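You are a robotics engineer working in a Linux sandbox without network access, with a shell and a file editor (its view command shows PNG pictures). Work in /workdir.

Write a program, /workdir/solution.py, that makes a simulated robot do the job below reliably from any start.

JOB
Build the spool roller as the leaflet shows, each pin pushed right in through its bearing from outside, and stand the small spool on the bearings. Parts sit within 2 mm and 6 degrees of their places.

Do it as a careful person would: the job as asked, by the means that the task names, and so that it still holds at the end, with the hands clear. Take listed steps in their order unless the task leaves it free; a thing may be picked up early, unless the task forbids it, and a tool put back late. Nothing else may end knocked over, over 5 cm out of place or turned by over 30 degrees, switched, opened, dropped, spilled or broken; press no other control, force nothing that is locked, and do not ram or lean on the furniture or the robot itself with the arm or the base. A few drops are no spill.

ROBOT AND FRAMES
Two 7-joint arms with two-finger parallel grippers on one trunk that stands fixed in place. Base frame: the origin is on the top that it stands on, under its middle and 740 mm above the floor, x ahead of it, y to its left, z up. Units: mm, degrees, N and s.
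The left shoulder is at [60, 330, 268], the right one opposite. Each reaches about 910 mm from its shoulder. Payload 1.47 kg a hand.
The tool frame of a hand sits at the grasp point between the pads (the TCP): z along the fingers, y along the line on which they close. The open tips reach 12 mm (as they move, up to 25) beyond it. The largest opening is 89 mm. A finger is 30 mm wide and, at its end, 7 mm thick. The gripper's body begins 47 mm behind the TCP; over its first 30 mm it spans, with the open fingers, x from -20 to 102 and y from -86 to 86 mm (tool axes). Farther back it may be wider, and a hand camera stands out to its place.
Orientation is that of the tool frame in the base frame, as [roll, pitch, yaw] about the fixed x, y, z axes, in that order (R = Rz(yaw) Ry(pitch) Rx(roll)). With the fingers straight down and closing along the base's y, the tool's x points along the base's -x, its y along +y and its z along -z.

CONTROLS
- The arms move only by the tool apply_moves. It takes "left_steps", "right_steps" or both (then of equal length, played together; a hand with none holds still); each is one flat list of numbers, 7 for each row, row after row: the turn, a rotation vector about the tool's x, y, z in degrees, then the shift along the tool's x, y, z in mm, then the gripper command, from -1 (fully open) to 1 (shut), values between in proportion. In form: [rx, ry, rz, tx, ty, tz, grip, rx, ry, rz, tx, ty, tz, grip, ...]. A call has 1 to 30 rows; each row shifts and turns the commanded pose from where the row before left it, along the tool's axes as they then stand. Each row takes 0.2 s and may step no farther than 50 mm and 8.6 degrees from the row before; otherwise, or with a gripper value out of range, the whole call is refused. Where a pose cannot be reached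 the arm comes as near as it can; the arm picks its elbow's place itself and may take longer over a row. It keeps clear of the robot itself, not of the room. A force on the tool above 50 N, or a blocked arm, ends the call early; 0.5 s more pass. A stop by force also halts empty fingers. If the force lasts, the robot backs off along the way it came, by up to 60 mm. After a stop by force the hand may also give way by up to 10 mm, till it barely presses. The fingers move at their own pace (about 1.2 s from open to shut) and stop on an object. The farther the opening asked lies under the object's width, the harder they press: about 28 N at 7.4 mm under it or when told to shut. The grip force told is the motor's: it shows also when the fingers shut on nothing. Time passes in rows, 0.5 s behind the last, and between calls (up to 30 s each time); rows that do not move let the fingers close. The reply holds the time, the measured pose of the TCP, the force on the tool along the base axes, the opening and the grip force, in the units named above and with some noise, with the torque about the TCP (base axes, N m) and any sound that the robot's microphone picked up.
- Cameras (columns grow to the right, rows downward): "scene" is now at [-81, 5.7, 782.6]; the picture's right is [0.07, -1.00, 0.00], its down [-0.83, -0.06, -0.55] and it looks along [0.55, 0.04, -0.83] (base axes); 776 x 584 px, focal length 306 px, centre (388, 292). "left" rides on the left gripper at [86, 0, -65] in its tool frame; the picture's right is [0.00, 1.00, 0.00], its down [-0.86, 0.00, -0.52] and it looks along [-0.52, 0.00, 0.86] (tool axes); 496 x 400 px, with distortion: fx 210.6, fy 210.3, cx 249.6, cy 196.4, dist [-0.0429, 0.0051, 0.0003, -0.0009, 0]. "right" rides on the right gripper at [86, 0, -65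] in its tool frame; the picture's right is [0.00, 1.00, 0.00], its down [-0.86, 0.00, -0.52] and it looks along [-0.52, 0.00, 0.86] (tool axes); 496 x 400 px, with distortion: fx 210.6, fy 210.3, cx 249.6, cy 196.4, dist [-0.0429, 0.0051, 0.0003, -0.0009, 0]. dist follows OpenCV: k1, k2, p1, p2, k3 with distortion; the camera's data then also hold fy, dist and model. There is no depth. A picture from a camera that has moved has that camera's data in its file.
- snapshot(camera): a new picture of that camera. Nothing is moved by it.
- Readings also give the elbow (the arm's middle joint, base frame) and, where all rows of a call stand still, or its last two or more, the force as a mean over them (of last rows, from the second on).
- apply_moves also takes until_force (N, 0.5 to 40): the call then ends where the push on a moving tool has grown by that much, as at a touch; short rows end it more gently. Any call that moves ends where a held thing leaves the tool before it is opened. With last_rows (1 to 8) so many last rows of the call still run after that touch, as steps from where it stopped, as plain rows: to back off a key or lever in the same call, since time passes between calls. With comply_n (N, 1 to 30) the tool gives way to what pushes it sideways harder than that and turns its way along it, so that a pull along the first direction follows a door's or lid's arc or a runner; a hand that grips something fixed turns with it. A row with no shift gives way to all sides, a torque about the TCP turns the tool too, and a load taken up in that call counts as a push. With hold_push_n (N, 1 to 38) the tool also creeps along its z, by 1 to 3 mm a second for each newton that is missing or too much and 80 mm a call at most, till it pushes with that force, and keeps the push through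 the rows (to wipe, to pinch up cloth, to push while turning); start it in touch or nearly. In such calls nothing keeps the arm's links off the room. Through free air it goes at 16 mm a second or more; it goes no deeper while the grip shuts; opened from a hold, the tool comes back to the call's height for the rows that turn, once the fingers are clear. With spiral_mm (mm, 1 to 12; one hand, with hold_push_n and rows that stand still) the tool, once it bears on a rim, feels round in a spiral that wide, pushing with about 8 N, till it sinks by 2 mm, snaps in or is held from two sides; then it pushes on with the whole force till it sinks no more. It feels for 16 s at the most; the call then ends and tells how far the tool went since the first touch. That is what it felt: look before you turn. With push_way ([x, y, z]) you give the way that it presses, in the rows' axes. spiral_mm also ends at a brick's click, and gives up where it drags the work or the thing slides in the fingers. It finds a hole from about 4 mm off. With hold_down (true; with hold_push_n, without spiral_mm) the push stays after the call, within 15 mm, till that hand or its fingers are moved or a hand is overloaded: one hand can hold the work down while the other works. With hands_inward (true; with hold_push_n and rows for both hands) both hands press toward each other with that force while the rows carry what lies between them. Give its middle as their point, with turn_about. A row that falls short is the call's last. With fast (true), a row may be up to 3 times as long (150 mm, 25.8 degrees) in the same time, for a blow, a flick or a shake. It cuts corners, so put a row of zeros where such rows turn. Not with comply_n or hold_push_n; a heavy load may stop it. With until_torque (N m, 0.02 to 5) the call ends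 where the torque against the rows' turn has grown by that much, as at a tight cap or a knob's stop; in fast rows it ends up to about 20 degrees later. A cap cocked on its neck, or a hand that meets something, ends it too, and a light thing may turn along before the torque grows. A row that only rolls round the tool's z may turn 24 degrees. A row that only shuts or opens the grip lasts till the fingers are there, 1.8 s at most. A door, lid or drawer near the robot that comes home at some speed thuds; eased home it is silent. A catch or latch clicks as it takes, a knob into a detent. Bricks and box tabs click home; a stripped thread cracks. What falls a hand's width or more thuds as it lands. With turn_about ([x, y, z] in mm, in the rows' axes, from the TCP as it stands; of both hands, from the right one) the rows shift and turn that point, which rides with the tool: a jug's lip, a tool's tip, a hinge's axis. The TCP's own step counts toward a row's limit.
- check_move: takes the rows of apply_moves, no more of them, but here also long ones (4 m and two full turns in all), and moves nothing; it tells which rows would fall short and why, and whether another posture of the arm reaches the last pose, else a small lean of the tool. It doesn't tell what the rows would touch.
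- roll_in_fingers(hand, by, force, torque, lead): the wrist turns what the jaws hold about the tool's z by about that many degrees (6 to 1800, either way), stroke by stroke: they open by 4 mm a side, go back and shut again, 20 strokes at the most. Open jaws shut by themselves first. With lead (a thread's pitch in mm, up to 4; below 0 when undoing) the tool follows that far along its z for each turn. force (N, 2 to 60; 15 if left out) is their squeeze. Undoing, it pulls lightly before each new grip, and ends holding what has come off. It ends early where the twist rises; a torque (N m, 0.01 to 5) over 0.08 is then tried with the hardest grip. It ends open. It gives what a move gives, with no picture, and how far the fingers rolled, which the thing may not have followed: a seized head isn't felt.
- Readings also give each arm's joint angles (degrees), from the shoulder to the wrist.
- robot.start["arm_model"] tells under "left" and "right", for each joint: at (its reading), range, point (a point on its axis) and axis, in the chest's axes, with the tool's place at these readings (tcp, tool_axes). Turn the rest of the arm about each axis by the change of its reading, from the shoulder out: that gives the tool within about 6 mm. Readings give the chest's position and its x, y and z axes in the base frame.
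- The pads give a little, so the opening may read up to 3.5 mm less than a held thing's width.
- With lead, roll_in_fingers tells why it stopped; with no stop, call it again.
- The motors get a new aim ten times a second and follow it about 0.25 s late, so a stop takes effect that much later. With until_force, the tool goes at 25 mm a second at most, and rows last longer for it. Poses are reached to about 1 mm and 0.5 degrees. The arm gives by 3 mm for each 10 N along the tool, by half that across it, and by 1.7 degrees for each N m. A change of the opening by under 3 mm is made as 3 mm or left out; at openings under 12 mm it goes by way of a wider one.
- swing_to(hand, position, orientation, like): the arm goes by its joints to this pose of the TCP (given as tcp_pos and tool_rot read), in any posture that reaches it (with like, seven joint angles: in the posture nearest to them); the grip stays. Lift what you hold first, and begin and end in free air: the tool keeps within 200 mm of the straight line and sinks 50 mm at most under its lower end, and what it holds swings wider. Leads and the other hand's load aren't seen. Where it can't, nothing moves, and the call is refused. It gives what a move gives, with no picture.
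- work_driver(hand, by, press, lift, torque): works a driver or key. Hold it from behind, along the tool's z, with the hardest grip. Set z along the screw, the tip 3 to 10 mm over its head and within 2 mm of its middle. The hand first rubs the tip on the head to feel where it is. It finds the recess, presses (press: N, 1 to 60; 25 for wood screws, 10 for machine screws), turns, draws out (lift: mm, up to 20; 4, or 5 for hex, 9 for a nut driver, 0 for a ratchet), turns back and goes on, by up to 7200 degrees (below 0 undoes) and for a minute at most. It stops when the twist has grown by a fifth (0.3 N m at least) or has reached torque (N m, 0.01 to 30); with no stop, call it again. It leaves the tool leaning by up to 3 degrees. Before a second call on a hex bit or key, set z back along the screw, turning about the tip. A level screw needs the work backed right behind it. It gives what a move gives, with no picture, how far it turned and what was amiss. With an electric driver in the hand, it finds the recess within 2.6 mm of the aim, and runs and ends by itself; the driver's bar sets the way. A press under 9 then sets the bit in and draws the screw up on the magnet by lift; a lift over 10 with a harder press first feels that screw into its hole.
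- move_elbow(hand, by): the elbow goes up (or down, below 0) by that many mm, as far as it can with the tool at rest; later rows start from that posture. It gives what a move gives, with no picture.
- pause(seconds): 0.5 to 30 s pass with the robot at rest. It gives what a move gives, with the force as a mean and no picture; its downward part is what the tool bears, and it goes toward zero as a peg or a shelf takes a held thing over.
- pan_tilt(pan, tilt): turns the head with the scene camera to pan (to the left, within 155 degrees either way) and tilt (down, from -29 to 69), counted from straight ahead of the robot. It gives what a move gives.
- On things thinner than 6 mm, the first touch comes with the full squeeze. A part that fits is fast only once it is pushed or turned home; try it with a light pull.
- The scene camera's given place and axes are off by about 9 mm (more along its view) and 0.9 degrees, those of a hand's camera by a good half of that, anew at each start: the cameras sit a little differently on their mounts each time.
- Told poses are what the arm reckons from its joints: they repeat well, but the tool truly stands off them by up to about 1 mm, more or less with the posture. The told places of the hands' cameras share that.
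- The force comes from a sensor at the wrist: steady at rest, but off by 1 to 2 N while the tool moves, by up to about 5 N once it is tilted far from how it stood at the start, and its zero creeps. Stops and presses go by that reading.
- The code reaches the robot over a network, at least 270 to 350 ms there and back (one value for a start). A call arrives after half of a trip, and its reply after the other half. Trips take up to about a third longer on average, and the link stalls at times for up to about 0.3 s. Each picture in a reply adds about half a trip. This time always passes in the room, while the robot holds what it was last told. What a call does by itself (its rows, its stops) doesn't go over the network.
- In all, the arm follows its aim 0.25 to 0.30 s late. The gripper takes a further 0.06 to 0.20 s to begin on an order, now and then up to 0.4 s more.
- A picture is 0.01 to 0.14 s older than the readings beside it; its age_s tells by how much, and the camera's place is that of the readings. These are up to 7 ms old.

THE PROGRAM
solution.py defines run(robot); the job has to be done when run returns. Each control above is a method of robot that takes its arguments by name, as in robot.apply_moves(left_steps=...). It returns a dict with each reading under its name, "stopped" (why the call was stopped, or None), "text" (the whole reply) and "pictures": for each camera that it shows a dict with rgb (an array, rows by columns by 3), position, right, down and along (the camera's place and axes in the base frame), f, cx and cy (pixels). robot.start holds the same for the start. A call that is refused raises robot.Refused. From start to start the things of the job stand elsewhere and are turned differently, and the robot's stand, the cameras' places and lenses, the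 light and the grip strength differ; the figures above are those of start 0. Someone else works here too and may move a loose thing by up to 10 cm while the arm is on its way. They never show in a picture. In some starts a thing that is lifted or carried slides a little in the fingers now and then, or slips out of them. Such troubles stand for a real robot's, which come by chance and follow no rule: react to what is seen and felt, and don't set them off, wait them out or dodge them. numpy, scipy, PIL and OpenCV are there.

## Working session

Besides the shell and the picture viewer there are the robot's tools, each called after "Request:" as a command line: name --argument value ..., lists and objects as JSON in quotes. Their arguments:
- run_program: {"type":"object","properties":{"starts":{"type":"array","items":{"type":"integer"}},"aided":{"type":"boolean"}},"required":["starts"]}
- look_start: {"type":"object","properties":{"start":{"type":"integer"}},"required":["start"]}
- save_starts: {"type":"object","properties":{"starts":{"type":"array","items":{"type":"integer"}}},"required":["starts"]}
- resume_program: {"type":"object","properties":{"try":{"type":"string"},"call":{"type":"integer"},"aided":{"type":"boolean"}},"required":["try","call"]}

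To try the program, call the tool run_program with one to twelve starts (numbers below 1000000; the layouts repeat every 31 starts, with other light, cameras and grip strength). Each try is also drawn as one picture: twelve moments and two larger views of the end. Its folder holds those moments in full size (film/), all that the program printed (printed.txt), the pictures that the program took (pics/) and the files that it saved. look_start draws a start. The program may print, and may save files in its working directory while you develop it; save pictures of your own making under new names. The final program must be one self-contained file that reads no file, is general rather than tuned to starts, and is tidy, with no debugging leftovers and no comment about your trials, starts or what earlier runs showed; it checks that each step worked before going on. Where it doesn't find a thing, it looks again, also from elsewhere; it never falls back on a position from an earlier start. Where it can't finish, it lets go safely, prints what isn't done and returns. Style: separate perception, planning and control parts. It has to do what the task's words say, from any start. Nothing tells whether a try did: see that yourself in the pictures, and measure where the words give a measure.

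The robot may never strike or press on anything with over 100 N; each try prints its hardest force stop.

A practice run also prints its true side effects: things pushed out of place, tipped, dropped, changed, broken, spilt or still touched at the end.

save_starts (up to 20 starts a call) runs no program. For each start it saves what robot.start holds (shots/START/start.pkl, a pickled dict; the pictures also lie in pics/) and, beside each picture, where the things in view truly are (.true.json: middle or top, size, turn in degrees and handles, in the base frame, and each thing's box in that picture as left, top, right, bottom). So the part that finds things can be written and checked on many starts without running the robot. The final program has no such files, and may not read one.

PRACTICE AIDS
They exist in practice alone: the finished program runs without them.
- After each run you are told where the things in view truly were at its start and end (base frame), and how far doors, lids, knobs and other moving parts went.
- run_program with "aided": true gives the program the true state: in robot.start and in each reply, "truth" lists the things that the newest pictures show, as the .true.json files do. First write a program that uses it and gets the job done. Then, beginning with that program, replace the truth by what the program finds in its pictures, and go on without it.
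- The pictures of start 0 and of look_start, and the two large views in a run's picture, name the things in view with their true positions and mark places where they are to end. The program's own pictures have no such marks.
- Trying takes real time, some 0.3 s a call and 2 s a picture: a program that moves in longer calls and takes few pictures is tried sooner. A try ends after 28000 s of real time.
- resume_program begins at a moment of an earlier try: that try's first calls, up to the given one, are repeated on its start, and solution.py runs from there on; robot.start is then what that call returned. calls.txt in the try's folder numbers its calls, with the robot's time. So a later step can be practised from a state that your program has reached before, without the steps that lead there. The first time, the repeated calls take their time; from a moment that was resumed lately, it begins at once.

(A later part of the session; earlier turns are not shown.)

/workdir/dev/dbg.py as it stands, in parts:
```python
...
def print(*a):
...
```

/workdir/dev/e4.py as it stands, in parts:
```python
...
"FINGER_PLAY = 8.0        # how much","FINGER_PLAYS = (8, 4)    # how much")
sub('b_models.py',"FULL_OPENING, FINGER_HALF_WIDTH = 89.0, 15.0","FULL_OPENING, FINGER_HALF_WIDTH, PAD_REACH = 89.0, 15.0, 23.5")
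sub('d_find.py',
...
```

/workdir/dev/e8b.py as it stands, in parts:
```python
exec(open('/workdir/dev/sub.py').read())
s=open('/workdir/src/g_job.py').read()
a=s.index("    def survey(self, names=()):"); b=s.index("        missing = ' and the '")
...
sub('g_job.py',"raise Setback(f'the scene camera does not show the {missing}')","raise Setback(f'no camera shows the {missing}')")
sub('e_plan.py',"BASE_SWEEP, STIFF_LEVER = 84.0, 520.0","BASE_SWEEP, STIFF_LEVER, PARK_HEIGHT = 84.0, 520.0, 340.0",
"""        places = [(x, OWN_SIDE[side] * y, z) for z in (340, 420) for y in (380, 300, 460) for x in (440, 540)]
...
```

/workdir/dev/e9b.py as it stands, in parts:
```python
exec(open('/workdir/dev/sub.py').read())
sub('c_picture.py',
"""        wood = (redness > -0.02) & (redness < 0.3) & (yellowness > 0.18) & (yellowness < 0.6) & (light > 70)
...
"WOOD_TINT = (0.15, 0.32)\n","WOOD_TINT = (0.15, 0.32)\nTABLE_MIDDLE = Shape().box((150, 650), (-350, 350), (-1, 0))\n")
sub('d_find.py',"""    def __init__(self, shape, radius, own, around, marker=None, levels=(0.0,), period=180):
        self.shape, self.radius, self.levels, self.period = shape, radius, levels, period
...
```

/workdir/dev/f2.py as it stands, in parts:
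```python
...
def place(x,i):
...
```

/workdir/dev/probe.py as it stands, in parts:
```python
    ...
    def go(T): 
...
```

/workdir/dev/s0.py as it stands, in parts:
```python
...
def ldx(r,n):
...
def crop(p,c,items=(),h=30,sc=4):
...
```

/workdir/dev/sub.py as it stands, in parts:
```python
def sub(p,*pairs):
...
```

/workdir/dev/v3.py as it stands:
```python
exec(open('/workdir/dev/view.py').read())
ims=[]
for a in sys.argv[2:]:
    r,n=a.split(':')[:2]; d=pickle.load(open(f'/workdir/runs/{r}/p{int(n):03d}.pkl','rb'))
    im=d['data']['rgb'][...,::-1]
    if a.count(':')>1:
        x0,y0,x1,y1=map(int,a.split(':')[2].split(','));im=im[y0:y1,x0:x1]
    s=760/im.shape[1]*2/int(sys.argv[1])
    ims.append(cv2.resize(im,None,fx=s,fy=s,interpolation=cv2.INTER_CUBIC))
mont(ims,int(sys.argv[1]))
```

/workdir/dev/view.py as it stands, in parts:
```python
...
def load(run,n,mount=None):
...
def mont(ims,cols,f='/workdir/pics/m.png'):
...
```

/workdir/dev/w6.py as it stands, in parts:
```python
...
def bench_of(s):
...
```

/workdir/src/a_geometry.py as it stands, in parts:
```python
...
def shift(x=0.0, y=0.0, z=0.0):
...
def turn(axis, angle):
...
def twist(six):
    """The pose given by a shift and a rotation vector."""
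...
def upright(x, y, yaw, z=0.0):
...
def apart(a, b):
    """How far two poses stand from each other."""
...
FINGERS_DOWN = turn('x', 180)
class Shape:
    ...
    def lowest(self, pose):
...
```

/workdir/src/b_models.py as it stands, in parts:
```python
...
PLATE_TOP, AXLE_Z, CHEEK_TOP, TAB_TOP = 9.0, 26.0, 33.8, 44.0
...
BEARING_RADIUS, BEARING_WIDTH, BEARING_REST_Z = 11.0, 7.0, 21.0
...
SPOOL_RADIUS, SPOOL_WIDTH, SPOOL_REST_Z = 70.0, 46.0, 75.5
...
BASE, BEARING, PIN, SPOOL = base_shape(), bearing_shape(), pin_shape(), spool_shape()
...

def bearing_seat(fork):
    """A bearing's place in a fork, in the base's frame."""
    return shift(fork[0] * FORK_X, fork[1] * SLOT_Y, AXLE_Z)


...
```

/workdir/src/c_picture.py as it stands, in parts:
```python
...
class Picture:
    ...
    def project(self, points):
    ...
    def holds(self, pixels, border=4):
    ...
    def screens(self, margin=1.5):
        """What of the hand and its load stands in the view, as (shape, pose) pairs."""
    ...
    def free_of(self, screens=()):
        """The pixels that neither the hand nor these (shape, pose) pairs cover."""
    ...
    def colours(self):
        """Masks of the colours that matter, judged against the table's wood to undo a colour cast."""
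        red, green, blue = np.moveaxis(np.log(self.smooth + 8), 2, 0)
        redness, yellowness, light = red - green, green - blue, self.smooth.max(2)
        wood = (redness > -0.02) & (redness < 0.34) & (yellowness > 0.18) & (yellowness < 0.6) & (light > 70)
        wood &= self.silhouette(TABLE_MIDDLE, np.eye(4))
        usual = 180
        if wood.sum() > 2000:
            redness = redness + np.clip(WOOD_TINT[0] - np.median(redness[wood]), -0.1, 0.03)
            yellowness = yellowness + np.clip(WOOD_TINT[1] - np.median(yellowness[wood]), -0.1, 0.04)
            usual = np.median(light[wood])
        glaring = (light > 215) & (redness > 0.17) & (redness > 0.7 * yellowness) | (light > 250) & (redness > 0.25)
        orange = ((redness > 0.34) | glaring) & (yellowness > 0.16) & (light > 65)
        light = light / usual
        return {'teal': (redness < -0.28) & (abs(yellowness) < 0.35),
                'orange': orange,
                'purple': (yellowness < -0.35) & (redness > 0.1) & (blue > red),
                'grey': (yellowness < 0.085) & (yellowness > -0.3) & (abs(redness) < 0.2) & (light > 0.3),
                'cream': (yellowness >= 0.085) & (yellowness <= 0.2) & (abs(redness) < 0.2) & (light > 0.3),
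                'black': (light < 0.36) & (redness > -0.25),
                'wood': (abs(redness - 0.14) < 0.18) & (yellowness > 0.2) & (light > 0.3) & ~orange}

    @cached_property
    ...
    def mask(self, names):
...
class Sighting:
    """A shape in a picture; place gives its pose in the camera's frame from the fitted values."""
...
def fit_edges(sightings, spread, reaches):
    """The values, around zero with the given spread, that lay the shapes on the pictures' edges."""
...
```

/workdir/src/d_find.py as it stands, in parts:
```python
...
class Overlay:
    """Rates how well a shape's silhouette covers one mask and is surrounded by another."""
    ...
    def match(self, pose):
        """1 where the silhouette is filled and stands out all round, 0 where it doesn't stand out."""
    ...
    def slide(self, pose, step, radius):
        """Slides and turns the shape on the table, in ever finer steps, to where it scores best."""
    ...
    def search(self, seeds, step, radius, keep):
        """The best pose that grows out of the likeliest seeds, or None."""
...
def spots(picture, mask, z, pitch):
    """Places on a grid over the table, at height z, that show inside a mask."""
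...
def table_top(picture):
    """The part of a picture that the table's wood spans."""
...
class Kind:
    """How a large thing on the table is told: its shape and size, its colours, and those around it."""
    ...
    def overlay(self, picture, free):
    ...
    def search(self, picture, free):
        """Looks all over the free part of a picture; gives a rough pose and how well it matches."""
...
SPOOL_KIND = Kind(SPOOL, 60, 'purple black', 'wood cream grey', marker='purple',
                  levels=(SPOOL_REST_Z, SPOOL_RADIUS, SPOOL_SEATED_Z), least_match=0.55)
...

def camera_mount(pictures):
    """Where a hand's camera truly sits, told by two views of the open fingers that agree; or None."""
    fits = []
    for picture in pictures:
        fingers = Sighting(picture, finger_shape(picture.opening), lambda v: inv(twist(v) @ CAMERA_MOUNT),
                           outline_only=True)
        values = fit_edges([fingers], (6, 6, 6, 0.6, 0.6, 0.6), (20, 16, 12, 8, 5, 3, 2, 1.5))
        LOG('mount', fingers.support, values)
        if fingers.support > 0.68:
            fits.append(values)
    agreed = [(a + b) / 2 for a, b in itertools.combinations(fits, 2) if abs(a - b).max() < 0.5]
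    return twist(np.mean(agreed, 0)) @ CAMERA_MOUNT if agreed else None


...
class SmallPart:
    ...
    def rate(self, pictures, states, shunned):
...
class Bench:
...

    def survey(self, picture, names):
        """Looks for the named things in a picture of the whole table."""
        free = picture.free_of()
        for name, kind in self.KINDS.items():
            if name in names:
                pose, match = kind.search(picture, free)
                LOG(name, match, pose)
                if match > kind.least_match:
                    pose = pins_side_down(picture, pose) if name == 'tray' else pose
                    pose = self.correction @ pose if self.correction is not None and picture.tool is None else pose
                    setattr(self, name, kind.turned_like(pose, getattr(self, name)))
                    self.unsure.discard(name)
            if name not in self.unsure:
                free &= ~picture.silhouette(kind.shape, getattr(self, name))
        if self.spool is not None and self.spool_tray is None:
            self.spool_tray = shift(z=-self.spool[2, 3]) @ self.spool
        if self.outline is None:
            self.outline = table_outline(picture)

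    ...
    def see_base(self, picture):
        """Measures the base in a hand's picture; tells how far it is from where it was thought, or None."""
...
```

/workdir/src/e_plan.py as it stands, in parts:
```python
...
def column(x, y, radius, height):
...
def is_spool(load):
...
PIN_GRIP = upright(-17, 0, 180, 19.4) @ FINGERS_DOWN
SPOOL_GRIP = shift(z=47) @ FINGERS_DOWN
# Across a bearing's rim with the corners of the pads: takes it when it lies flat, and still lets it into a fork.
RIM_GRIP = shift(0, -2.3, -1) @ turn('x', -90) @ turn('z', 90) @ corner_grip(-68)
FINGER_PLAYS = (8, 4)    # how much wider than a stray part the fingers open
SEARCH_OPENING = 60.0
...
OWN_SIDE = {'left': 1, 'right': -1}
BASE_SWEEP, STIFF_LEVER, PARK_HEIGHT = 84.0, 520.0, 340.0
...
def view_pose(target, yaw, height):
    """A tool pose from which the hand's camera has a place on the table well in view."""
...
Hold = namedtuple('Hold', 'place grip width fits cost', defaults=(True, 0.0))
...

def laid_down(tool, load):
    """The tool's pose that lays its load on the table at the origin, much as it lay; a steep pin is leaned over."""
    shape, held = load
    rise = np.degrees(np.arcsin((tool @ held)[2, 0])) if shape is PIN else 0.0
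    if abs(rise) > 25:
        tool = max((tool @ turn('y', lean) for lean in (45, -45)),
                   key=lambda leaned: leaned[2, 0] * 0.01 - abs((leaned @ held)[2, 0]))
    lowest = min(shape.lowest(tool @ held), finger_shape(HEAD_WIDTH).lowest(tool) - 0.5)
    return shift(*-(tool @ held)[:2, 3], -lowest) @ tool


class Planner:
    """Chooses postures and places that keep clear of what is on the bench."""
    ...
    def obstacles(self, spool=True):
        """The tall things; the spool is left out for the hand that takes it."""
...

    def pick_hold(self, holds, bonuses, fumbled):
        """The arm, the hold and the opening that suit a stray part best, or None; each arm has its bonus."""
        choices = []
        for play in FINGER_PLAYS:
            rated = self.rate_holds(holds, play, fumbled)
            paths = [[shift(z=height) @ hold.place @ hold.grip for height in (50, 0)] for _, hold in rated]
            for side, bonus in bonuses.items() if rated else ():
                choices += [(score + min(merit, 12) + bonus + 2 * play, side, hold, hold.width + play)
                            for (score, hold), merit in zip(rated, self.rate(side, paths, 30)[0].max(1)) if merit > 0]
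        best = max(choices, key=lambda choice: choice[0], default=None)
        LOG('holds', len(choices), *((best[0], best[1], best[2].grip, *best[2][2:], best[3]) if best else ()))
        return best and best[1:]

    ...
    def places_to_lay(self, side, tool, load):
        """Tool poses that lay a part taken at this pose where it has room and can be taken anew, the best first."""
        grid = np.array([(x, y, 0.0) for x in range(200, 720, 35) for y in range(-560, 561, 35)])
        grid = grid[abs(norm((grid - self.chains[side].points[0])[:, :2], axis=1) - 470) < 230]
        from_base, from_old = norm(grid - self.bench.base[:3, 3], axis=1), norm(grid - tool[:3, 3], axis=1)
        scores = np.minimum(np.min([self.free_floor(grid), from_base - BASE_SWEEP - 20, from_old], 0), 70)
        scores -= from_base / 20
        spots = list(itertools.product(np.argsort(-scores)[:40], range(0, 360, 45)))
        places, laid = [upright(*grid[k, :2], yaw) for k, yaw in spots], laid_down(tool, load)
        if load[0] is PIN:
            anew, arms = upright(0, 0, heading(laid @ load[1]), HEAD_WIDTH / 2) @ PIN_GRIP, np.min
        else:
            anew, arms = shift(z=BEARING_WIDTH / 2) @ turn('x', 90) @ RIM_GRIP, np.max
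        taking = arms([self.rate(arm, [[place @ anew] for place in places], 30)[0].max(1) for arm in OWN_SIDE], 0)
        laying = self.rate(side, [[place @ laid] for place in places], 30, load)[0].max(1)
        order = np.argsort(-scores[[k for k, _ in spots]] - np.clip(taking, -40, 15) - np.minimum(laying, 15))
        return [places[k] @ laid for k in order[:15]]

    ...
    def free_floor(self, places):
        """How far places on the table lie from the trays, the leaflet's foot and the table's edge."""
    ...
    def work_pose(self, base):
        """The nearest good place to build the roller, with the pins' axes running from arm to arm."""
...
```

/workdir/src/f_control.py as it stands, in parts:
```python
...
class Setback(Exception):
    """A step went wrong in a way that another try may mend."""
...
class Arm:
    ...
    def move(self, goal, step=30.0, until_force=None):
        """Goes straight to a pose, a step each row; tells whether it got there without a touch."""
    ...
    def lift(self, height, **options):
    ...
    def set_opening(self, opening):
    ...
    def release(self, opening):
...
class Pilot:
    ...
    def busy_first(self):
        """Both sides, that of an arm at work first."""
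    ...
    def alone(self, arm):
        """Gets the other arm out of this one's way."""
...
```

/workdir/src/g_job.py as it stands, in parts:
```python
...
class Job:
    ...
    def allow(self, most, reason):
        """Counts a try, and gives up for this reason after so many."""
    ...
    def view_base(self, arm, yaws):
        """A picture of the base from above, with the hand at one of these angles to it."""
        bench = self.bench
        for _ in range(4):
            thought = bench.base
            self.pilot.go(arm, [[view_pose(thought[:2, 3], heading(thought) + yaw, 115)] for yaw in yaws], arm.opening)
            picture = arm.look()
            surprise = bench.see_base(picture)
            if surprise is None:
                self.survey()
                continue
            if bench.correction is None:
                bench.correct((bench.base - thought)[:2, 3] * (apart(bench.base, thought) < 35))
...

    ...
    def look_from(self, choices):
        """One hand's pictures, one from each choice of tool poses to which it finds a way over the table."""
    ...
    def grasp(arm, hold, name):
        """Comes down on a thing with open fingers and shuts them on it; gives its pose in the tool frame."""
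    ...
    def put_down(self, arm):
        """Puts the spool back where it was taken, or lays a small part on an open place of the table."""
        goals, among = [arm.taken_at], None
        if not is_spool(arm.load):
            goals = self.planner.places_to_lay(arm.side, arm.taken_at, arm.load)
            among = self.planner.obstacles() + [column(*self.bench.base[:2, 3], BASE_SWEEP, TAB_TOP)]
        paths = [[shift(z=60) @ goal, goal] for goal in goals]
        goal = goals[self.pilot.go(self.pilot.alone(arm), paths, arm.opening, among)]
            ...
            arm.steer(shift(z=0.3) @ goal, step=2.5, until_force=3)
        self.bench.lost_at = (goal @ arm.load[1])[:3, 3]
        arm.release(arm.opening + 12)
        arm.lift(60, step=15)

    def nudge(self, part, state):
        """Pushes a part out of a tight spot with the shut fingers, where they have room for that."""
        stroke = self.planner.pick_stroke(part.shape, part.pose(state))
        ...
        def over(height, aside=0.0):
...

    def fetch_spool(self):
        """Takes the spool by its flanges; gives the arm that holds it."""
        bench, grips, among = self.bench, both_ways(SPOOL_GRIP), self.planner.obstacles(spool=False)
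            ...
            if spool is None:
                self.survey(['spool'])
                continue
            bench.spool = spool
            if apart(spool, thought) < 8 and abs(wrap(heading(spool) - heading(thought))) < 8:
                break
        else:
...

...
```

```bash
cd /workdir; cp -r src bak/src_048; cat dev/view.py; cat runs/048_start2/log.txt | cut -c1-170 | head -40; grep -n "injected" -A14 runs/047_start{2,5,9}/log.txt | cut -c1-170 | head -70; python dev/v3.py 3 048_start2:1 048_start2:2 048_start2:3 048_start2:4 047_start2:18 047_start5:18
```

```text
import glob,sys,pickle
for _f in sorted(glob.glob('/workdir/src/[a-z]_*.py')): exec(open(_f).read())
def LOG(*a): LAST[:]=a
LAST=[]
np.set_printoptions(precision=2,suppress=True,linewidth=170)
def six(T): return np.r_[T[:3,3],rotation_vector(T)].round(2)
def load(run,n,mount=None):
    d=pickle.load(open(glob.glob(f'/workdir/runs/{run:03d}_*')[0]+f'/p{n:03d}.pkl','rb'))
    if mount is not None: d['mount']=mount
    if d.get('load'): d['load']=(globals()[d['load'][0]],d['load'][1])
    return Picture(**d)
def draw(p,items=(),sc=3,box=None,gamma=1):
    im=(255*(p.rgb[...,::-1]/255.)**gamma).astype(np.uint8)
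    im=cv2.resize(im,None,fx=sc,fy=sc,interpolation=cv2.INTER_CUBIC);al=[]
    for k,(shape,T) in enumerate(items):
        P,_=shape.edge_points((inv(T)@p.pose)[:3,3],1.0);uv=p.project(moved(T,P));al.append(uv)
        for q in (uv+.5)*sc-.5: cv2.circle(im,tuple(int(x) for x in q*16),11,[(0,0,255),(255,0,255),(255,0,0),(0,255,0)][k%4],-1,cv2.LINE_AA,4)
    if box is None and al:
        uv=np.vstack(al);box=[*np.maximum(uv.min(0)-8,0),*(uv.max(0)+8)]
    if box is None: return im
    x0,y0,x1,y1=[int(b*sc) for b in box]
    return im[y0:y1,x0:x1]
def mont(ims,cols,f='/workdir/pics/m.png'):
    h=max(i.shape[0] for i in ims); w=max(i.shape[1] for i in ims)
    ims=[cv2.copyMakeBorder(i,0,h-i.shape[0],0,w-i.shape[1],0) for i in ims]
    while len(ims)%cols: ims.append(ims[0]*0)
    cv2.imwrite(f,np.vstack([np.hstack(ims[i:i+cols]) for i in range(0,len(ims),cols)]))
def ld(run,n):
    if glob.glob(f'/workdir/runs/{run}'): run=glob.escape(run)+'/.'
    d=pickle.load(open(glob.glob(f'/workdir/runs/{run}*')[0]+f'/p{n:03d}.pkl','rb'))
    if d.get('load'): d['load']=(globals()[d['load'][0]],d['load'][1])
    return Picture(**d)
runs/047_start2/log.txt:69:Setback injected spool drop [494. 242. 233.]
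runs/047_start2/log.txt-70-Setback: the left hand has lost what it held.
runs/047_start2/log.txt-71-== recover [] t 144.2 call 73
runs/047_start2/log.txt-72-== survey [] t 148.7 call 75
runs/047_start2/log.txt-73-   [p16] route left [440. 380. 340. 180.   0.   0.] [ -7.5  -18.49   0.   117.27   0.    81.22  -7.49] [0 0]
runs/047_start2/log.txt-74-   [p17] spool 0.38 [169.   101.    75.5    0.     0.   100.29]
runs/047_start2/log.txt-75-   [p18] spool 0.29 [318.5  122.    75.5    0.     0.   146.26]
runs/047_start2/log.txt-76-   [p19] spool 0.39 [165.25 102.75  75.5    0.     0.    99.1 ]
runs/047_start2/log.txt-77-   [p20] spool 0.32 [323.5 120.   75.5   0.    0.   20. ]
runs/047_start2/log.txt-78-   [p20] route left [480. 250. 340. 180.   0.   0.] [ 10.77  -9.97   0.02 109.27   0.    80.71  10.79] [0 0]
runs/047_start2/log.txt-79-   [p21] spool 0.51 [272.    44.62  75.5    0.     0.    40.61]
runs/047_start2/log.txt-80-   [p21] route left [600.  60. 340. 180.   0.   0.] [26.57 28.93 -0.02 59.34  0.01 91.73 26.57] [0 0]
runs/047_start2/log.txt-81-   [p22] spool 0.70 [434.   136.    75.5    0.     0.   101.21]
runs/047_start2/log.txt-82-   [p22] route left [440. 380. 340. 180.   0.   0.] [ -7.5  -18.49   0.   117.27   0.    81.22  -7.49] [0 0]
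runs/047_start2/log.txt-83-   [p22] route right [ 530.62   21.08  115.      0.47 -180.     -0.  ] [ -11.94   51.46   66.65   93.52  -49.98   69.67 -114.47] [0 0]
--
runs/047_start5/log.txt:46:Setback injected spool drop [449.  98. 230.]
runs/047_start5/log.txt-47-Setback: the left hand has lost what it held.
runs/047_start5/log.txt-48-== recover [] t 117.4 call 59
runs/047_start5/log.txt-49-== survey [] t 122.2 call 61
runs/047_start5/log.txt-50-   [p12] route left [440. 380. 340. 180.   0.   0.] [ -7.51 -18.45   0.   117.27  -0.    81.18  -7.51] [0 0]
runs/047_start5/log.txt-51-   [p13] spool 0.65 [ 325.25 -114.75   75.5     0.      0.     95.21]
runs/047_start5/log.txt-52-   [p13] route right [450.48 -92.2  115.   166.24  69.03   0.  ] [ 31.38   6.79  -0.05 128.93   0.01  44.29 -13.78] [0 0]
runs/047_start5/log.txt-53-   [p14] BASE_KIND 0.72 0.99 [471.11 -71.27  -0.23   0.19  -0.03  45.21]
runs/047_start5/log.txt-54-   [p14] work pose -25.00 29.95 [531.11 -71.27   0.     0.     0.     0.  ]
runs/047_start5/log.txt-55-== move_base [[-45.204927170322314]] t 132.7 call 68
runs/047_start5/log.txt-56-   [p14] route right [ 471.14  -71.4    96.77 -166.01  -69.11   -0.04] [ 32.23  13.45  -0.14 123.5    0.31  43.   -13.34] [ 0 40]
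runs/047_start5/log.txt-57-   [p15] BASE_KIND 0.72 1.00 [471.17 -70.94  -0.07   0.15   0.16  44.99]
runs/047_start5/log.txt-58-   [p15] grasp [ 0.83 -0.01 -0.27  0.1  -0.01  0.19] 61.90 [-0.4 -1.4  1.9]
runs/047_start5/log.txt-59-== stand_spool [] t 157.9 call 82
runs/047_start5/log.txt-60-== fetch_spool [] t 157.9 call 82
--
runs/047_start9/log.txt:53:Setback injected spool drop [572. 176. 239.]
runs/047_start9/log.txt-54-Setback: the left hand has lost what it held.
runs/047_start9/log.txt-55-== recover [] t 144.7 call 75
runs/047_start9/log.txt-56-== survey [] t 149.2 call 77
runs/047_start9/log.txt-57-   [p14] route left [440. 380. 340. 180.   0.   0.] [ -7.48 -18.44  -0.02 117.25  -0.01  81.18  -7.51] [0 0]
runs/047_start9/log.txt-58-   [p15] spool 0.82 [472.    91.25  75.5    0.     0.   109.84]
runs/047_start9/log.txt-59-Setback: the right arm finds no way to where it is needed.
runs/047_start9/log.txt-60-== recover [] t 154.2 call 81
runs/047_start9/log.txt-61-== survey [] t 157.8 call 82
runs/047_start9/log.txt-62-   [p16] leaflet 0.77 [271.33 221.71   0.     0.     0.    79.4 ]
runs/047_start9/log.txt-63-   [p16] base 0.95 [467.34  28.75   0.     0.     0.     1.19]
runs/047_start9/log.txt-64-Setback: the right arm finds no way to where it is needed.
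runs/047_start9/log.txt-65-== recover [] t 160.5 call 85
runs/047_start9/log.txt-66-== survey [] t 165.9 call 86
runs/047_start9/log.txt-67-   [p17] leaflet 0.77 [271.33 221.71   0.     0.     0.    79.4 ]
```

View /workdir/pics/m.png

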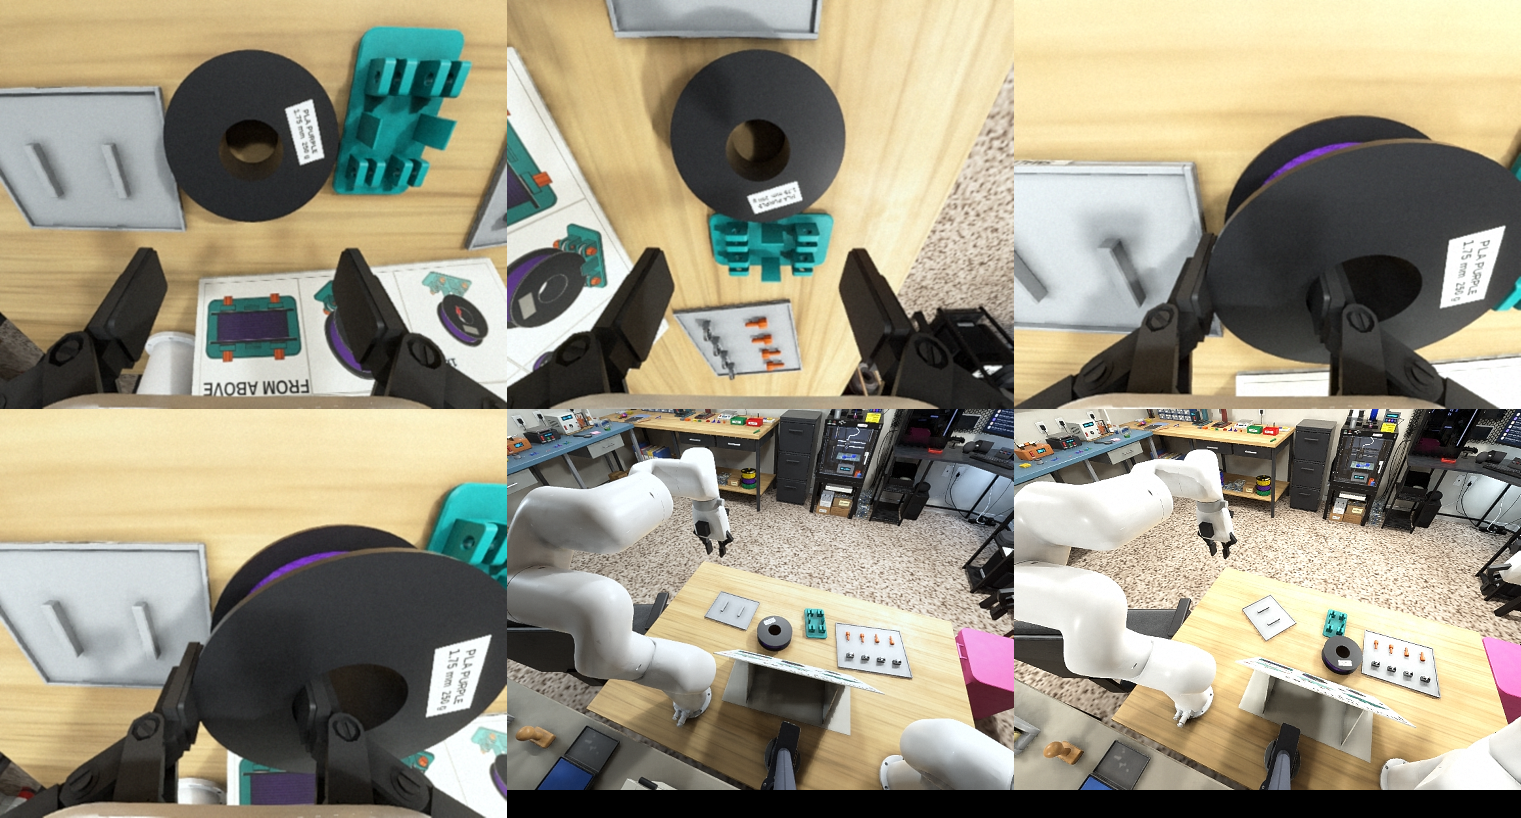

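```bash
cd /workdir; cat > dev/t49.py <<'E'
exec(open('/workdir/dev/s0.py').read().split("if __name__")[0])
import time
def LOG(*a): pass
def fsearch(p,free):
    k=Kind(SPOOL,60,'purple black','wood cream grey teal')
    ov,marks=k.overlay(p,free),p.mask('black')&free&table_top(p)
    seeds=[upright(x,y,0,23)@turn('x',90) for x,y in spots(p,marks,40,12)]
    pose=ov.search(seeds,10,60,12)
    return pose,(0 if pose is None else ov.match(pose))
ims=[]
for r,ns in (('047_start2',(17,18,19,20,21,22)),('047_start5',(13,17,18,19,20)),('047_start9',(15,16,17)),('048_start2',(1,2))):
    for n in ns:
        p=ldx(r,n); free=p.free_of(); t=time.time()
        a,ma=SPOOL_KIND.search(p,free); b,mb=fsearch(p,free)
        try: T=[(t['centre'],t['tilt']) for t in pickle.load(open(f'/workdir/runs/{r}/t{n:03d}.pkl','rb')) if t['name']=='small spool']
        except Exception as e: T=None
        print(r,n,'scene' if p.tool is None else 'hand',f'{ma:.2f}',None if a is None else a[:3,3].round(),f'{mb:.2f}',None if b is None else b[:3,3].round(),T,round(time.time()-t,1))
        if T:
            c=crop(p,T[0][0],h=55,sc=2); u=p.project(np.array([T[0][0]],float))[0].astype(int)
            m=np.zeros_like(p.rgb); m[p.mask('black')]=(255,255,255); m[p.mask('grey')]=(100,100,100); m[p.mask('purple')]=(255,0,255); m[p.mask('wood')]=(0,90,130)
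            ims+=[c,cv2.resize(m[max(u[1]-55,0):u[1]+55,max(u[0]-55,0):u[0]+55],None,fx=2,fy=2)]
mont(ims,8)
E
python dev/t49.py
```

```text
047_start2 17 scene 0.38 [169. 101.  76.] 0.34 [183. -60.  23.] [] 0.7
047_start2 18 scene 0.29 [318. 122.  76.] 0.33 [172.  99.  23.] [] 0.5
047_start2 19 scene 0.39 [165. 103.  76.] 0.52 [ 376. -600.   23.] [] 0.6
047_start2 20 scene 0.32 [322. 118.  76.] 0.31 [174. -59.  23.] [] 0.5
047_start2 21 hand 0.51 [272.  45.  76.] 0.86 [383. 142.  23.] [] 0.4
047_start2 22 hand 0.70 [434. 136.  76.] 0.84 [382. 143.  23.] [] 0.5
047_start5 13 scene 0.63 [ 355. -108.   76.] 0.84 [ 375. -121.   23.] [([378.0, -129.0, 42.0], 164)] 0.7
047_start5 17 scene 0.31 [312. -84.  76.] 0.44 [ 7. -3. 23.] [([386.0, -112.0, 23.0], 180)] 0.6
047_start5 18 scene 0.28 [304. -89.  76.] 0.46 [ 9. -6. 23.] [([386.0, -112.0, 23.0], 180)] 0.5
047_start5 19 scene 0.31 [322. -90.  76.] 0.45 [ 8. -1. 23.] [([386.0, -112.0, 23.0], 180)] 0.6
047_start5 20 scene 0.34 [312. -86.  76.] 0.50 [121. -11.  23.] [([386.0, -112.0, 23.0], 180)] 0.5
047_start9 15 scene 0.83 [472.  92.  76.] 0.76 [521. 106.  23.] [([515.0, 119.0, 47.0], 159)] 0.6
047_start9 16 scene 0.83 [472.  92.  76.] 0.76 [521. 106.  23.] [([515.0, 119.0, 47.0], 159)] 0.6
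047_start9 17 scene 0.82 [472.  92.  76.] 0.76 [521. 106.  23.] [([515.0, 119.0, 47.0], 159)] 0.6
048_start2 1 hand 0.59 [493. 175.  76.] 0.86 [483. 177.  23.] [([484.0, 175.0, 23.0], 180)] 0.7
048_start2 2 hand 0.00 None 0.79 [480. 174.  23.] [([484.0, 175.0, 23.0], 180)] 0.3
```

View /workdir/pics/m.png

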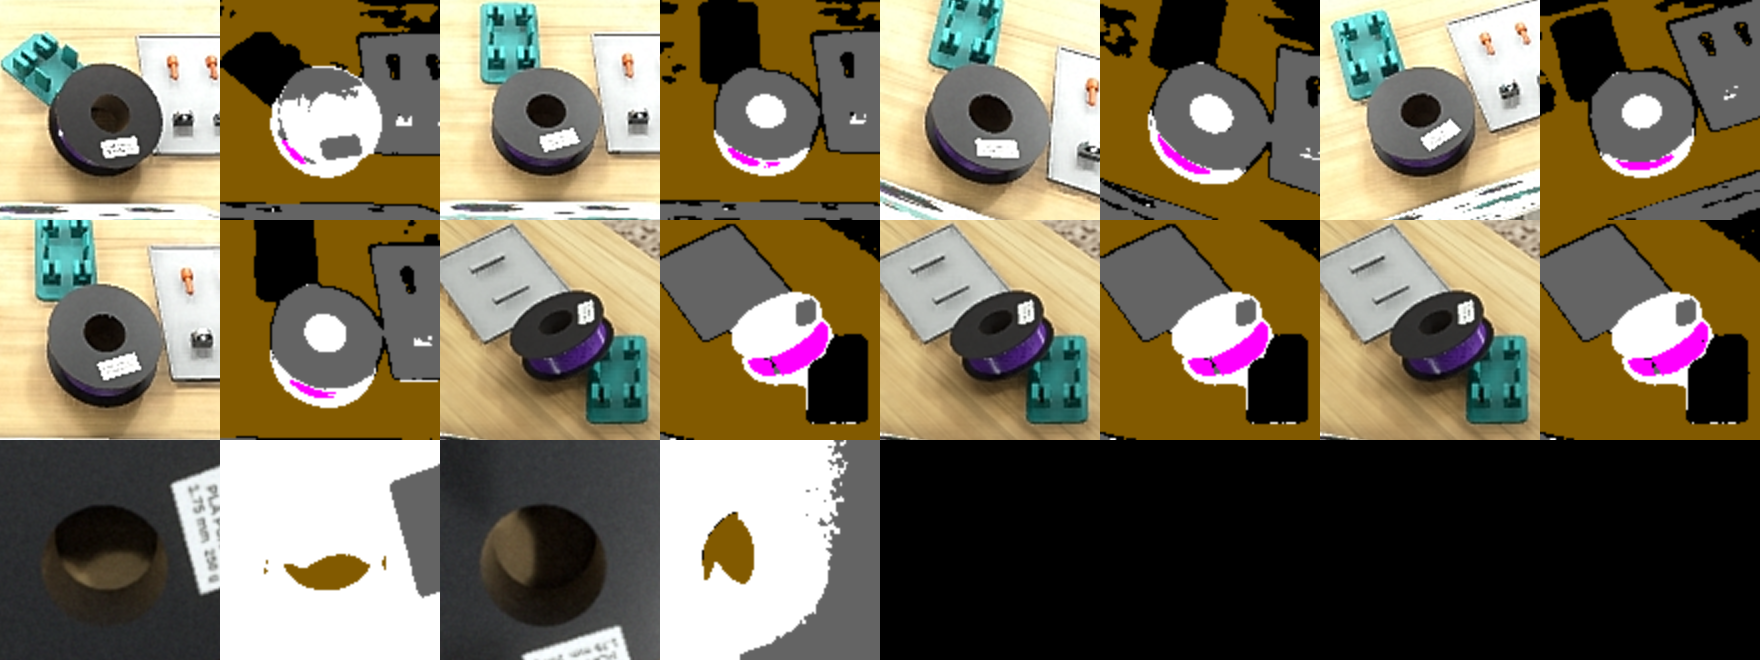

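```bash
cd /workdir; cat > /tmp/e1.py <<'E'
exec(open('/workdir/dev/sub.py').read())
sub('b_models.py',
'''def bearing_seat(fork):''','''def spool_stance(tilt):
    """The spool on the table at the origin, with its axis that far off the vertical."""
    pose = turn('x', 90 - tilt)
    return shift(z=-SPOOL.lowest(pose)) @ pose


def stands(spool):
    return abs(spool[2, 1]) < 0.1


def bearing_seat(fork):''')
sub('c_picture.py',
'''                'black': (light < 0.36) & (redness > -0.25),
''','''                'black': (light < 0.36) & (redness > -0.25),
                'dusky': (light < 0.62) & (yellowness < 0.2) & (redness > -0.25),
''')
sub('d_find.py',
'''def camera_mount(pictures):''','''def spool_overlay(picture, free):
    """For a spool in any attitude; a flange that faces upward shines grey."""
    return Overlay(picture, SPOOL, picture.mask('purple black dusky') & free,
                   picture.mask('wood cream grey teal') & free)


def search_fallen_spool(picture, free):
    """Looks all over a picture for the spool lying on a flange; gives a rough pose and how well it matches."""
    overlay, marks = spool_overlay(picture, free), picture.mask('black dusky') & free & table_top(picture)
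    flat = spool_stance(0)
    pose = overlay.search([shift(x, y) @ flat for x, y in spots(picture, marks, SPOOL_WIDTH, 12)], 10, 60, 12)
    return pose, (0.0 if pose is None else overlay.match(pose))


def measure_fallen_spool(pictures, rough):
    """The spool's pose near a rough place, however it lies, leans or stands, from two sides; or None."""
    overlays, fits = [spool_overlay(picture, picture.free_of()) for picture in pictures], []
    seeds = [overlays[0].slide(upright(*rough[:2, 3], yaw) @ spool_stance(tilt), 20, SPOOL_RADIUS)
             for tilt in (5, 20, 40, 90) for yaw in range(0, 360, 60)]
    for seed in sorted(seeds, key=lambda seed: -sum(overlay.match(seed) for overlay in overlays))[:8]:
        sightings = [Sighting(picture, SPOOL, lambda v, start=inv(picture.pose) @ seed: start @ twist(v),
                              picture.screens(), 1.5) for picture in pictures]
        pose = seed @ twist(fit_edges(sightings, (8, 8, 8, 8, 0, 8), (15, 12, 8, 5, 3, 2, 1.5)))
        fits.append((pose, min(sighting.support for sighting in sightings)))
    pose, support = max(fits, key=lambda fit: fit[1])
    LOG('fallen', support, pose[:3, 3], pose[:3, 1], np.array([fit[1] for fit in fits]))
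    return pose if support > 0.55 else None


def camera_mount(pictures):''',
'''                pose, match = kind.search(picture, free)
                LOG(name, match, pose)
                if match > kind.least_match:
''','''                pose, match = self.search(name, picture, free)
                LOG(name, match, pose)
                if match > kind.least_match:
''',
'''    def survey(self, picture, names):''','''    def search(self, name, picture, free):
        """A thing's rough pose and its match; once known, the spool may have fallen, and the leaflet can't be far."""
        pose, match = self.KINDS[name].search(picture, free)
        if name == 'spool' and self.spool is not None:
            return max((pose, match), search_fallen_spool(picture, free), key=lambda found: found[1])
        if name == 'leaflet' and self.correction is not None and match and apart(pose, self.leaflet) > 150:
            return None, 0.0
        return pose, match

    def survey(self, picture, names):''')
sub('e_plan.py',
'''SPOOL_GRIP = shift(z=47) @ FINGERS_DOWN
''','''SPOOL_GRIP = shift(z=47) @ FINGERS_DOWN
# One finger in the hub and one on the rim: takes the spool when it has fallen over.
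HUB_GRIP, HUB_GRIP_WIDTH = shift(0, 19, 45) @ turn('x', 90), 49.0
''',
'''def laid_down(tool, load):
    """The tool's pose that lays its load on the table at the origin, much as it lay; a steep pin is leaned over."""
    shape, held = load
''','''def hub_holds(pose):
    return [Hold(face @ turn('y', spin), grip, HUB_GRIP_WIDTH, False)
            for face in both_ways(pose) for spin in range(0, 360, 20) for grip in both_ways(HUB_GRIP)]


def laid_down(tool, load):
    """The tool's pose that sets its load down at the origin: the spool upright, a pin not steep, else as it lay."""
    shape, held = load
    if shape is SPOOL:
        return spool_stance(90) @ inv(held)
''',
'''    def pick_hold(self, holds, bonuses, fumbled):''','''    def pick_hold(self, holds, bonuses, fumbled, among=None):''',
'''                choices += [(score + min(merit, 12) + bonus + 2 * play, side, hold, hold.width + play)
                            for (score, hold), merit in zip(rated, self.rate(side, paths, 30)[0].max(1)) if merit > 0]
''','''                merits = self.rate(side, paths, rated[0][1].width + 8, among=among)[0].max(1)
                choices += [(score + min(merit, 12) + bonus + 2 * play, side, hold, hold.width + play)
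                            for (score, hold), merit in zip(rated, merits) if merit > 0]
'''.replace('rated[0][1].width + 8','max(30, holds[0].width + play)'),
'''        else:
            anew, arms = shift(z=BEARING_WIDTH / 2) @ turn('x', 90) @ RIM_GRIP, np.max
''','''        elif load[0] is BEARING:
            anew, arms = shift(z=BEARING_WIDTH / 2) @ turn('x', 90) @ RIM_GRIP, np.max
        else:
            anew, arms = spool_stance(90) @ SPOOL_GRIP, np.max
''',
'''        taking = arms([self.rate(arm, [[place @ anew] for place in places], 30)[0].max(1) for arm in OWN_SIDE], 0)
''','''        paths, among = [[place @ anew] for place in places], self.obstacles(not is_spool(load))
        taking = arms([self.rate(arm, paths, 30, among=among)[0].max(1) for arm in OWN_SIDE], 0)
''')
sub('g_job.py',
'''        """Puts the spool back where it was taken, or lays a small part on an open place of the table."""
        goals, among = [arm.taken_at], None
        if not is_spool(arm.load):
            goals = self.planner.places_to_lay(arm.side, arm.taken_at, arm.load)
            among = self.planner.obstacles() + [column(*self.bench.base[:2, 3], BASE_SWEEP, TAB_TOP)]
''','''        """Puts the spool back where it stood; sets a fallen one, or a small part, on an open place of the table."""
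        goals, among, spool = [arm.taken_at], None, is_spool(arm.load)
        if not (spool and stands(arm.taken_at @ arm.load[1])):
            goals = self.planner.places_to_lay(arm.side, arm.taken_at, arm.load)
            among = self.planner.obstacles(not spool) + [column(*self.bench.base[:2, 3], BASE_SWEEP, TAB_TOP)]
''',
'''        self.bench.lost_at = (goal @ arm.load[1])[:3, 3]
        arm.release(arm.opening + 12)
        arm.lift(60, step=15)
''','''        self.bench.lost_at = (goal @ arm.load[1])[:3, 3]
        if spool:
            self.bench.spool = goal @ arm.load[1]
        arm.release(arm.opening + 12)
        arm.move(arm.aim @ shift(z=-60) if spool else shift(z=60) @ arm.aim, step=15)
''',
'''    def fetch_spool(self):
''','''    def raise_spool(self):
        """Looks how a spool that has left its place lies; where it has fallen over, stands it up on the table."""
        bench, among = self.bench, self.planner.obstacles(spool=False)
        self.allow(4, 'the spool cannot be stood up again')
        yaw = 70 * self.tries['the spool cannot be stood up again']
        pictures = self.look_from([[view_pose(bench.spool[:2, 3], yaw + way + aside, 190) for aside in (0, 40, -40)]
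                                   for way in (0, 180)])
        spool = measure_fallen_spool(pictures, bench.spool) if pictures else None
        if spool is None:
            bench.unsure.add('spool')
            raise Setback('the spool is not seen well')
        bench.spool = spool
        if stands(spool):
            return
        for picture in pictures:
            bench.see_base(picture)
        pick = self.planner.pick_hold(hub_holds(spool), dict(zip(self.pilot.busy_first(), (3, 0))), [], among)
        if pick is None:
            raise Setback('the fingers have no room at the spool')
        side, hold, opening = pick
        arm, tool = self.pilot.alone(self.arms[side]), hold.place @ hold.grip
        self.pilot.go(arm, [[tool @ shift(z=-60), tool]], opening, among)
        arm.set_opening(opening)
        arm.load = SPOOL, self.grasp(arm, hold, 'spool')
        arm.lift(90, step=10)
        self.put_down(arm)

    def fetch_spool(self):
''',
'''        for _ in range(4):
            thought = bench.spool
            paths''','''        for _ in range(4):
            if not stands(bench.spool):
                self.raise_spool()
            thought = bench.spool
            paths''',
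'''                self.survey(['spool'])
                continue
''','''                self.survey(['spool'])
                self.raise_spool()
                continue
''')
E
python /tmp/e1.py; cat > dev/t49.py <<'E'
exec(open('/workdir/dev/s0.py').read().split("if __name__")[0])
exec(open('/workdir/dev/w6.py').read().split("if sys.argv[0]")[0].split('\n',1)[1])
def LOG(*a): print('   ',*a)
for r,ns in (('047_start2',(17,18,19,20,21,22)),('047_start5',(13,17,18,19,20)),('047_start9',(15,)),('048_start2',(1,2))):
    for n in ns:
        p=ldx(r,n); free=p.free_of(); t=time.time()
        a,ma=SPOOL_KIND.search(p,free); b,mb=search_fallen_spool(p,free)
        print(r,n,'scene' if p.tool is None else 'hand',f'{ma:.2f}',None if a is None else a[:3,3].round(),f'{mb:.2f}',None if b is None else b[:3,3].round(),round(time.time()-t,1))
for off in (0,40,-50):
    t=time.time(); measure_fallen_spool([ldx('048_start2',1),ldx('048_start2',2)],shift(484+off,175+off/2)); print(time.time()-t)
measure_fallen_spool([ldx('047_start2',21),ldx('047_start2',22)],shift(434,136))
def LOG(*a): pass
for s in range(31):
    try: st,b=bench_of(s)
    except Exception as e: continue
    if b.leaflet is None: continue
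    pl=Planner(st,b); b.base,_=pl.work_pose(b.base); t=time.time()
    b.spool=shift(*(b.base@shift(0,120))[:2,3])@spool_stance(0)
    out=[]
    for side in OWN_SIDE:
        pk=pl.pick_hold(hub_holds(b.spool),{side:0},[],pl.obstacles(False))
        if pk is None: out.append('none'); continue
        h=pk[1]; tool=h.place@h.grip; load=(SPOOL,inv(h.grip))
        gs=pl.places_to_lay(side,tool,load); among=pl.obstacles(False)+[column(*b.base[:2,3],BASE_SWEEP,TAB_TOP)]
        m,q=pl.rate(side,[[shift(z=60)@g,g] for g in gs],49,load,among); k,e=np.unravel_index(m.argmax(),m.shape)
        at=(gs[k]@load[1])[:3,3]
        out.append(f"{side} {at.round()} free {pl.free_floor(at[None]*(1,1,0))[0]:.0f} m {m.max():.0f} n {(m.max(1)>0).sum()} {q[k,e,1].round()}")
    print(s,*out,round(time.time()-t),sep=' | ')
E
python dev/t49.py
```

```text
047_start2 17 scene 0.38 [169. 101.  76.] 0.71 [381. 138.  23.] 0.7
047_start2 18 scene 0.29 [318. 122.  76.] 0.72 [384. 138.  23.] 0.6
047_start2 19 scene 0.39 [165. 103.  76.] 0.73 [376. 136.  23.] 0.7
047_start2 20 scene 0.32 [322. 118.  76.] 0.82 [380. 136.  23.] 0.6
047_start2 21 hand 0.51 [272.  45.  76.] 0.87 [383. 143.  23.] 0.4
047_start2 22 hand 0.70 [434. 136.  76.] 0.87 [382. 143.  23.] 0.5
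047_start5 13 scene 0.63 [ 355. -108.   76.] 0.81 [ 375. -123.   23.] 0.7
047_start5 17 scene 0.31 [312. -84.  76.] 0.87 [ 373. -104.   23.] 0.6
047_start5 18 scene 0.28 [304. -89.  76.] 0.87 [ 369. -107.   23.] 0.5
047_start5 19 scene 0.31 [322. -90.  76.] 0.88 [378. -97.  23.] 0.6
047_start5 20 scene 0.34 [312. -86.  76.] 0.87 [ 370. -101.   23.] 0.6
047_start9 15 scene 0.83 [472.  92.  76.] 0.78 [521. 106.  23.] 0.7
048_start2 1 hand 0.59 [493. 175.  76.] 0.85 [483. 178.  23.] 0.7
048_start2 2 hand 0.00 None 0.91 [481. 174.  23.] 0.3
    fallen 0.5962059620596206 [480.95 175.95  21.67] [-0.01 -0.08  1.  ] [0.25 0.24 0.25 0.25 0.24 0.24 0.43 0.6 ]
1.0418369770050049
    fallen 0.5962059620596206 [480.95 175.95  21.67] [-0.01 -0.08  1.  ] [0.25 0.24 0.25 0.25 0.24 0.24 0.43 0.6 ]
1.151829481124878
    fallen 0.44144144144144143 [483.3  174.75  28.96] [-0.11 -0.06  0.99] [0.24 0.23 0.24 0.25 0.25 0.24 0.44 0.42]
1.4437506198883057
    fallen 0.8652575957727873 [385.17 142.43  21.63] [0.02 0.01 1.  ] [0.86 0.86 0.86 0.87 0.46 0.55 0.86 0.86]
0 | left [ 445. -140.   70.] free 72 m 28 n 15 [  62.   42.   14.  113. -109.   91. -117.] | right [445. 245.  70.] free 97 m 29 n 15 [  55.   37.    7.  119. -163.   68.   79.] | 1
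1 | left [655.  35.  70.] free 109 m 30 n 15 [ 29.  36. -12. 123. 153.  74. -74.] | right [655.  35.  70.] free 109 m 30 n 14 [ 33.  38.  -8. 117. 160.  68. 103.] | 1
2 | left [620. 210.  70.] free 69 m 30 n 15 [   7.   26.   13.  144. -161.   81.  -99.] | right [ 305. -315.   70.] free 67 m 30 n 15 [  4.  48.  -3.  98.   2. 125.  90.] | 1
3 | left [620.  70.  70.] free 91 m 25 n 14 [ 29.  32. -16. 132. 150.  79. -75.] | right [620. -35.  70.] free 87 m 30 n 14 [ 31.  32. -13. 130. 154.  76. 104.] | 1
4 | left [620. 210.  70.] free 87 m 30 n 15 [   7.   26.   13.  144. -161.   81.  -99.] | right [655. -70.  70.] free 68 m 30 n 15 [ 27.  35. -15. 125. 149.  77. 108.] | 1
5 | left [620.   0.  70.] free 77 m 30 n 15 [ 33.  33. -10. 127. 158.  74. -78.] | right [ 620. -140.   70.] free 74 m 28 n 15 [ 43.  38. -39. 136. 148.  92. 116.] | 1
6 | left [ 480. -140.   70.] free 82 m 29 n 15 [  44.   47.   30.  112. -121.   97. -122.] | right [620.   0.  70.] free 84 m 30 n 15 [ 33.  33. -10. 127. 158.  74. 102.] | 1
7 | left [620.  35.  70.] free 110 m 30 n 15 [ 31.  32. -13. 130. 154.  76. -76.] | right [620.  35.  70.] free 110 m 30 n 15 [ 35.  35.  -8. 124. 162.  71. 101.] | 1
8 | left [620. 105.  70.] free 70 m 30 n 15 [ 27.  31. -19. 134. 146.  82. -73.] | right [620. -35.  70.] free 70 m 30 n 15 [ 31.  32. -13. 130. 154.  76. 104.] | 1
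9 | left [655.  35.  70.] free 79 m 29 n 15 [ 30.  64. -39.  87. 120. 111. -45.] | right [655.  35.  70.] free 79 m 30 n 14 [ 33.  38.  -8. 117. 160.  68. 103.] | 2
10 | left [655.   0.  70.] free 73 m 30 n 15 [ 31.  37. -10. 120. 156.  71. -75.] | right [655.  35.  70.] free 96 m 30 n 15 [ 33.  38.  -8. 117. 160.  68. 103.] | 1
12 | left [515. -70.  70.] free 81 m 28 n 15 [  37.   40.   28.  123. -125.   93. -117.] | right [620.  35.  70.] free 76 m 30 n 15 [ 35.  35.  -8. 124. 162.  71. 101.] | 2
13 | left [585. 140.  70.] free 75 m 30 n 15 [ 28.  29. -25. 142. 142.  88. -74.] | right [ 655. -315.   70.] free 67 m 29 n 12 [  6.  41. -30. 123. 123.  96. 117.] | 2
14 | left [ 410. -210.   70.] free 70 m 30 n 15 [  55.   32.    9.  129. -162.   74. -100.] | right [ 445. -175.   70.] free 70 m 29 n 14 [ 27.  44. -47. 129.  89. 122. 104.] | 2
15 | left [585. 210.  70.] free 77 m 27 n 14 [ 39.  38. -46. 143. 139. 102. -65.] | right [ 585. -105.   70.] free 62 m 24 n 13 [ 30.  28. -21. 141. 147.  85. 105.] | 2
16 | left [620. 140.  70.] free 78 m 30 n 15 [ 24.  32. -22. 135. 141.  85. -72.] | right [375. -35.  70.] free 88 m 29 n 15 [ 47.  59. -47. 102.  81. 135. 106.] | 2
17 | left [620.  35.  70.] free 78 m 30 n 14 [ 31.  32. -13. 130. 154.  77. -76.] | right [ 620. -105.   70.] free 71 m 30 n 14 [ 27.  31. -19. 134. 146.  82. 107.] | 1
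18 | left [585. 175.  70.] free 72 m 29 n 15 [ 25.  30. -28. 142. 137.  91. -73.] | right [655. -70.  70.] free 76 m 30 n 15 [ 27.  35. -15. 125. 149.  77. 108.] | 2
19 | left [620. 140.  70.] free 115 m 30 n 14 [ 24.  32. -22. 135. 141.  85. -72.] | right [655. -35.  70.] free 81 m 27 n 13 [ 29.  36. -12. 123. 153.  74. 106.] | 1
20 | left [375.  70.  70.] free 78 m 29 n 15 [ 44.  58. -47. 102.  75. 136. -77.] | right [305. 280.  70.] free 70 m 28 n 11 [ 60.  60. -24.  83. 105. 104. 132.] | 1
21 | left [655. 105.  70.] free 78 m 30 n 15 [  17.   34.   15.  128. -150.   78. -107.] | right [ 655. -210.   70.] free 74 m 30 n 14 [   9.   29.   10.  137. -162.   77.   81.] | 1
22 | left [585.  35.  70.] free 106 m 27 n 15 [ 33.  29. -14. 137. 156.  79. -78.] | right [585.  35.  70.] free 106 m 25 n 15 [  31.   40.   23.  120. -133.   86.   64.] | 1
23 | left [655.  70.  70.] free 80 m 30 n 15 [ 27.  35. -15. 125. 149.  77. -72.] | right [ 655. -210.   70.] free 73 m 28 n 14 [  37.   30.  -17.  136. -157.   73.   92.] | 1
24 | left [620.  35.  70.] free 88 m 30 n 15 [ 31.  32. -13. 130. 154.  77. -76.] | right [620.  70.  70.] free 88 m 30 n 13 [  33.   45.   21.  109. -133.   82.   60.] | 1
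25 | left [655.   0.  70.] free 71 m 30 n 15 [  26.   41.   18.  115. -140.   78. -115.] | none | 1
26 | left [620. 210.  70.] free 98 m 30 n 15 [ 19.  33. -27. 135. 133.  91. -69.] | right [ 305. -280.   70.] free 76 m 30 n 13 [ 12.  48.  -8.  97.   8. 126.  88.] | 1
27 | left [620. 140.  70.] free 81 m 30 n 15 [ 24.  32. -22. 135. 141.  85. -72.] | right [ 375. -420.   70.] free 71 m 30 n 13 [-17.  62.  14.  71. -16. 139.  91.] | 1
28 | left [620. 210.  70.] free 94 m 30 n 14 [ 19.  33. -27. 135. 133.  91. -69.] | right [ 620. -385.   70.] free 77 m 29 n 13 [ -12.   36.   31.  132. -125.   96.   67.] | 1
29 | left [655.  35.  70.] free 79 m 30 n 15 [ 29.  36. -12. 123. 153.  74. -74.] | right [655.  35.  70.] free 79 m 30 n 15 [ 33.  38.  -8. 117. 160.  68. 103.] | 1
30 | left [620.   0.  70.] free 106 m 30 n 14 [ 33.  33. -10. 127. 158.  74. -78.] | right [655. -70.  70.] free 71 m 30 n 15 [ 26.  35. -15. 125. 149.  77. 108.] | 1
```

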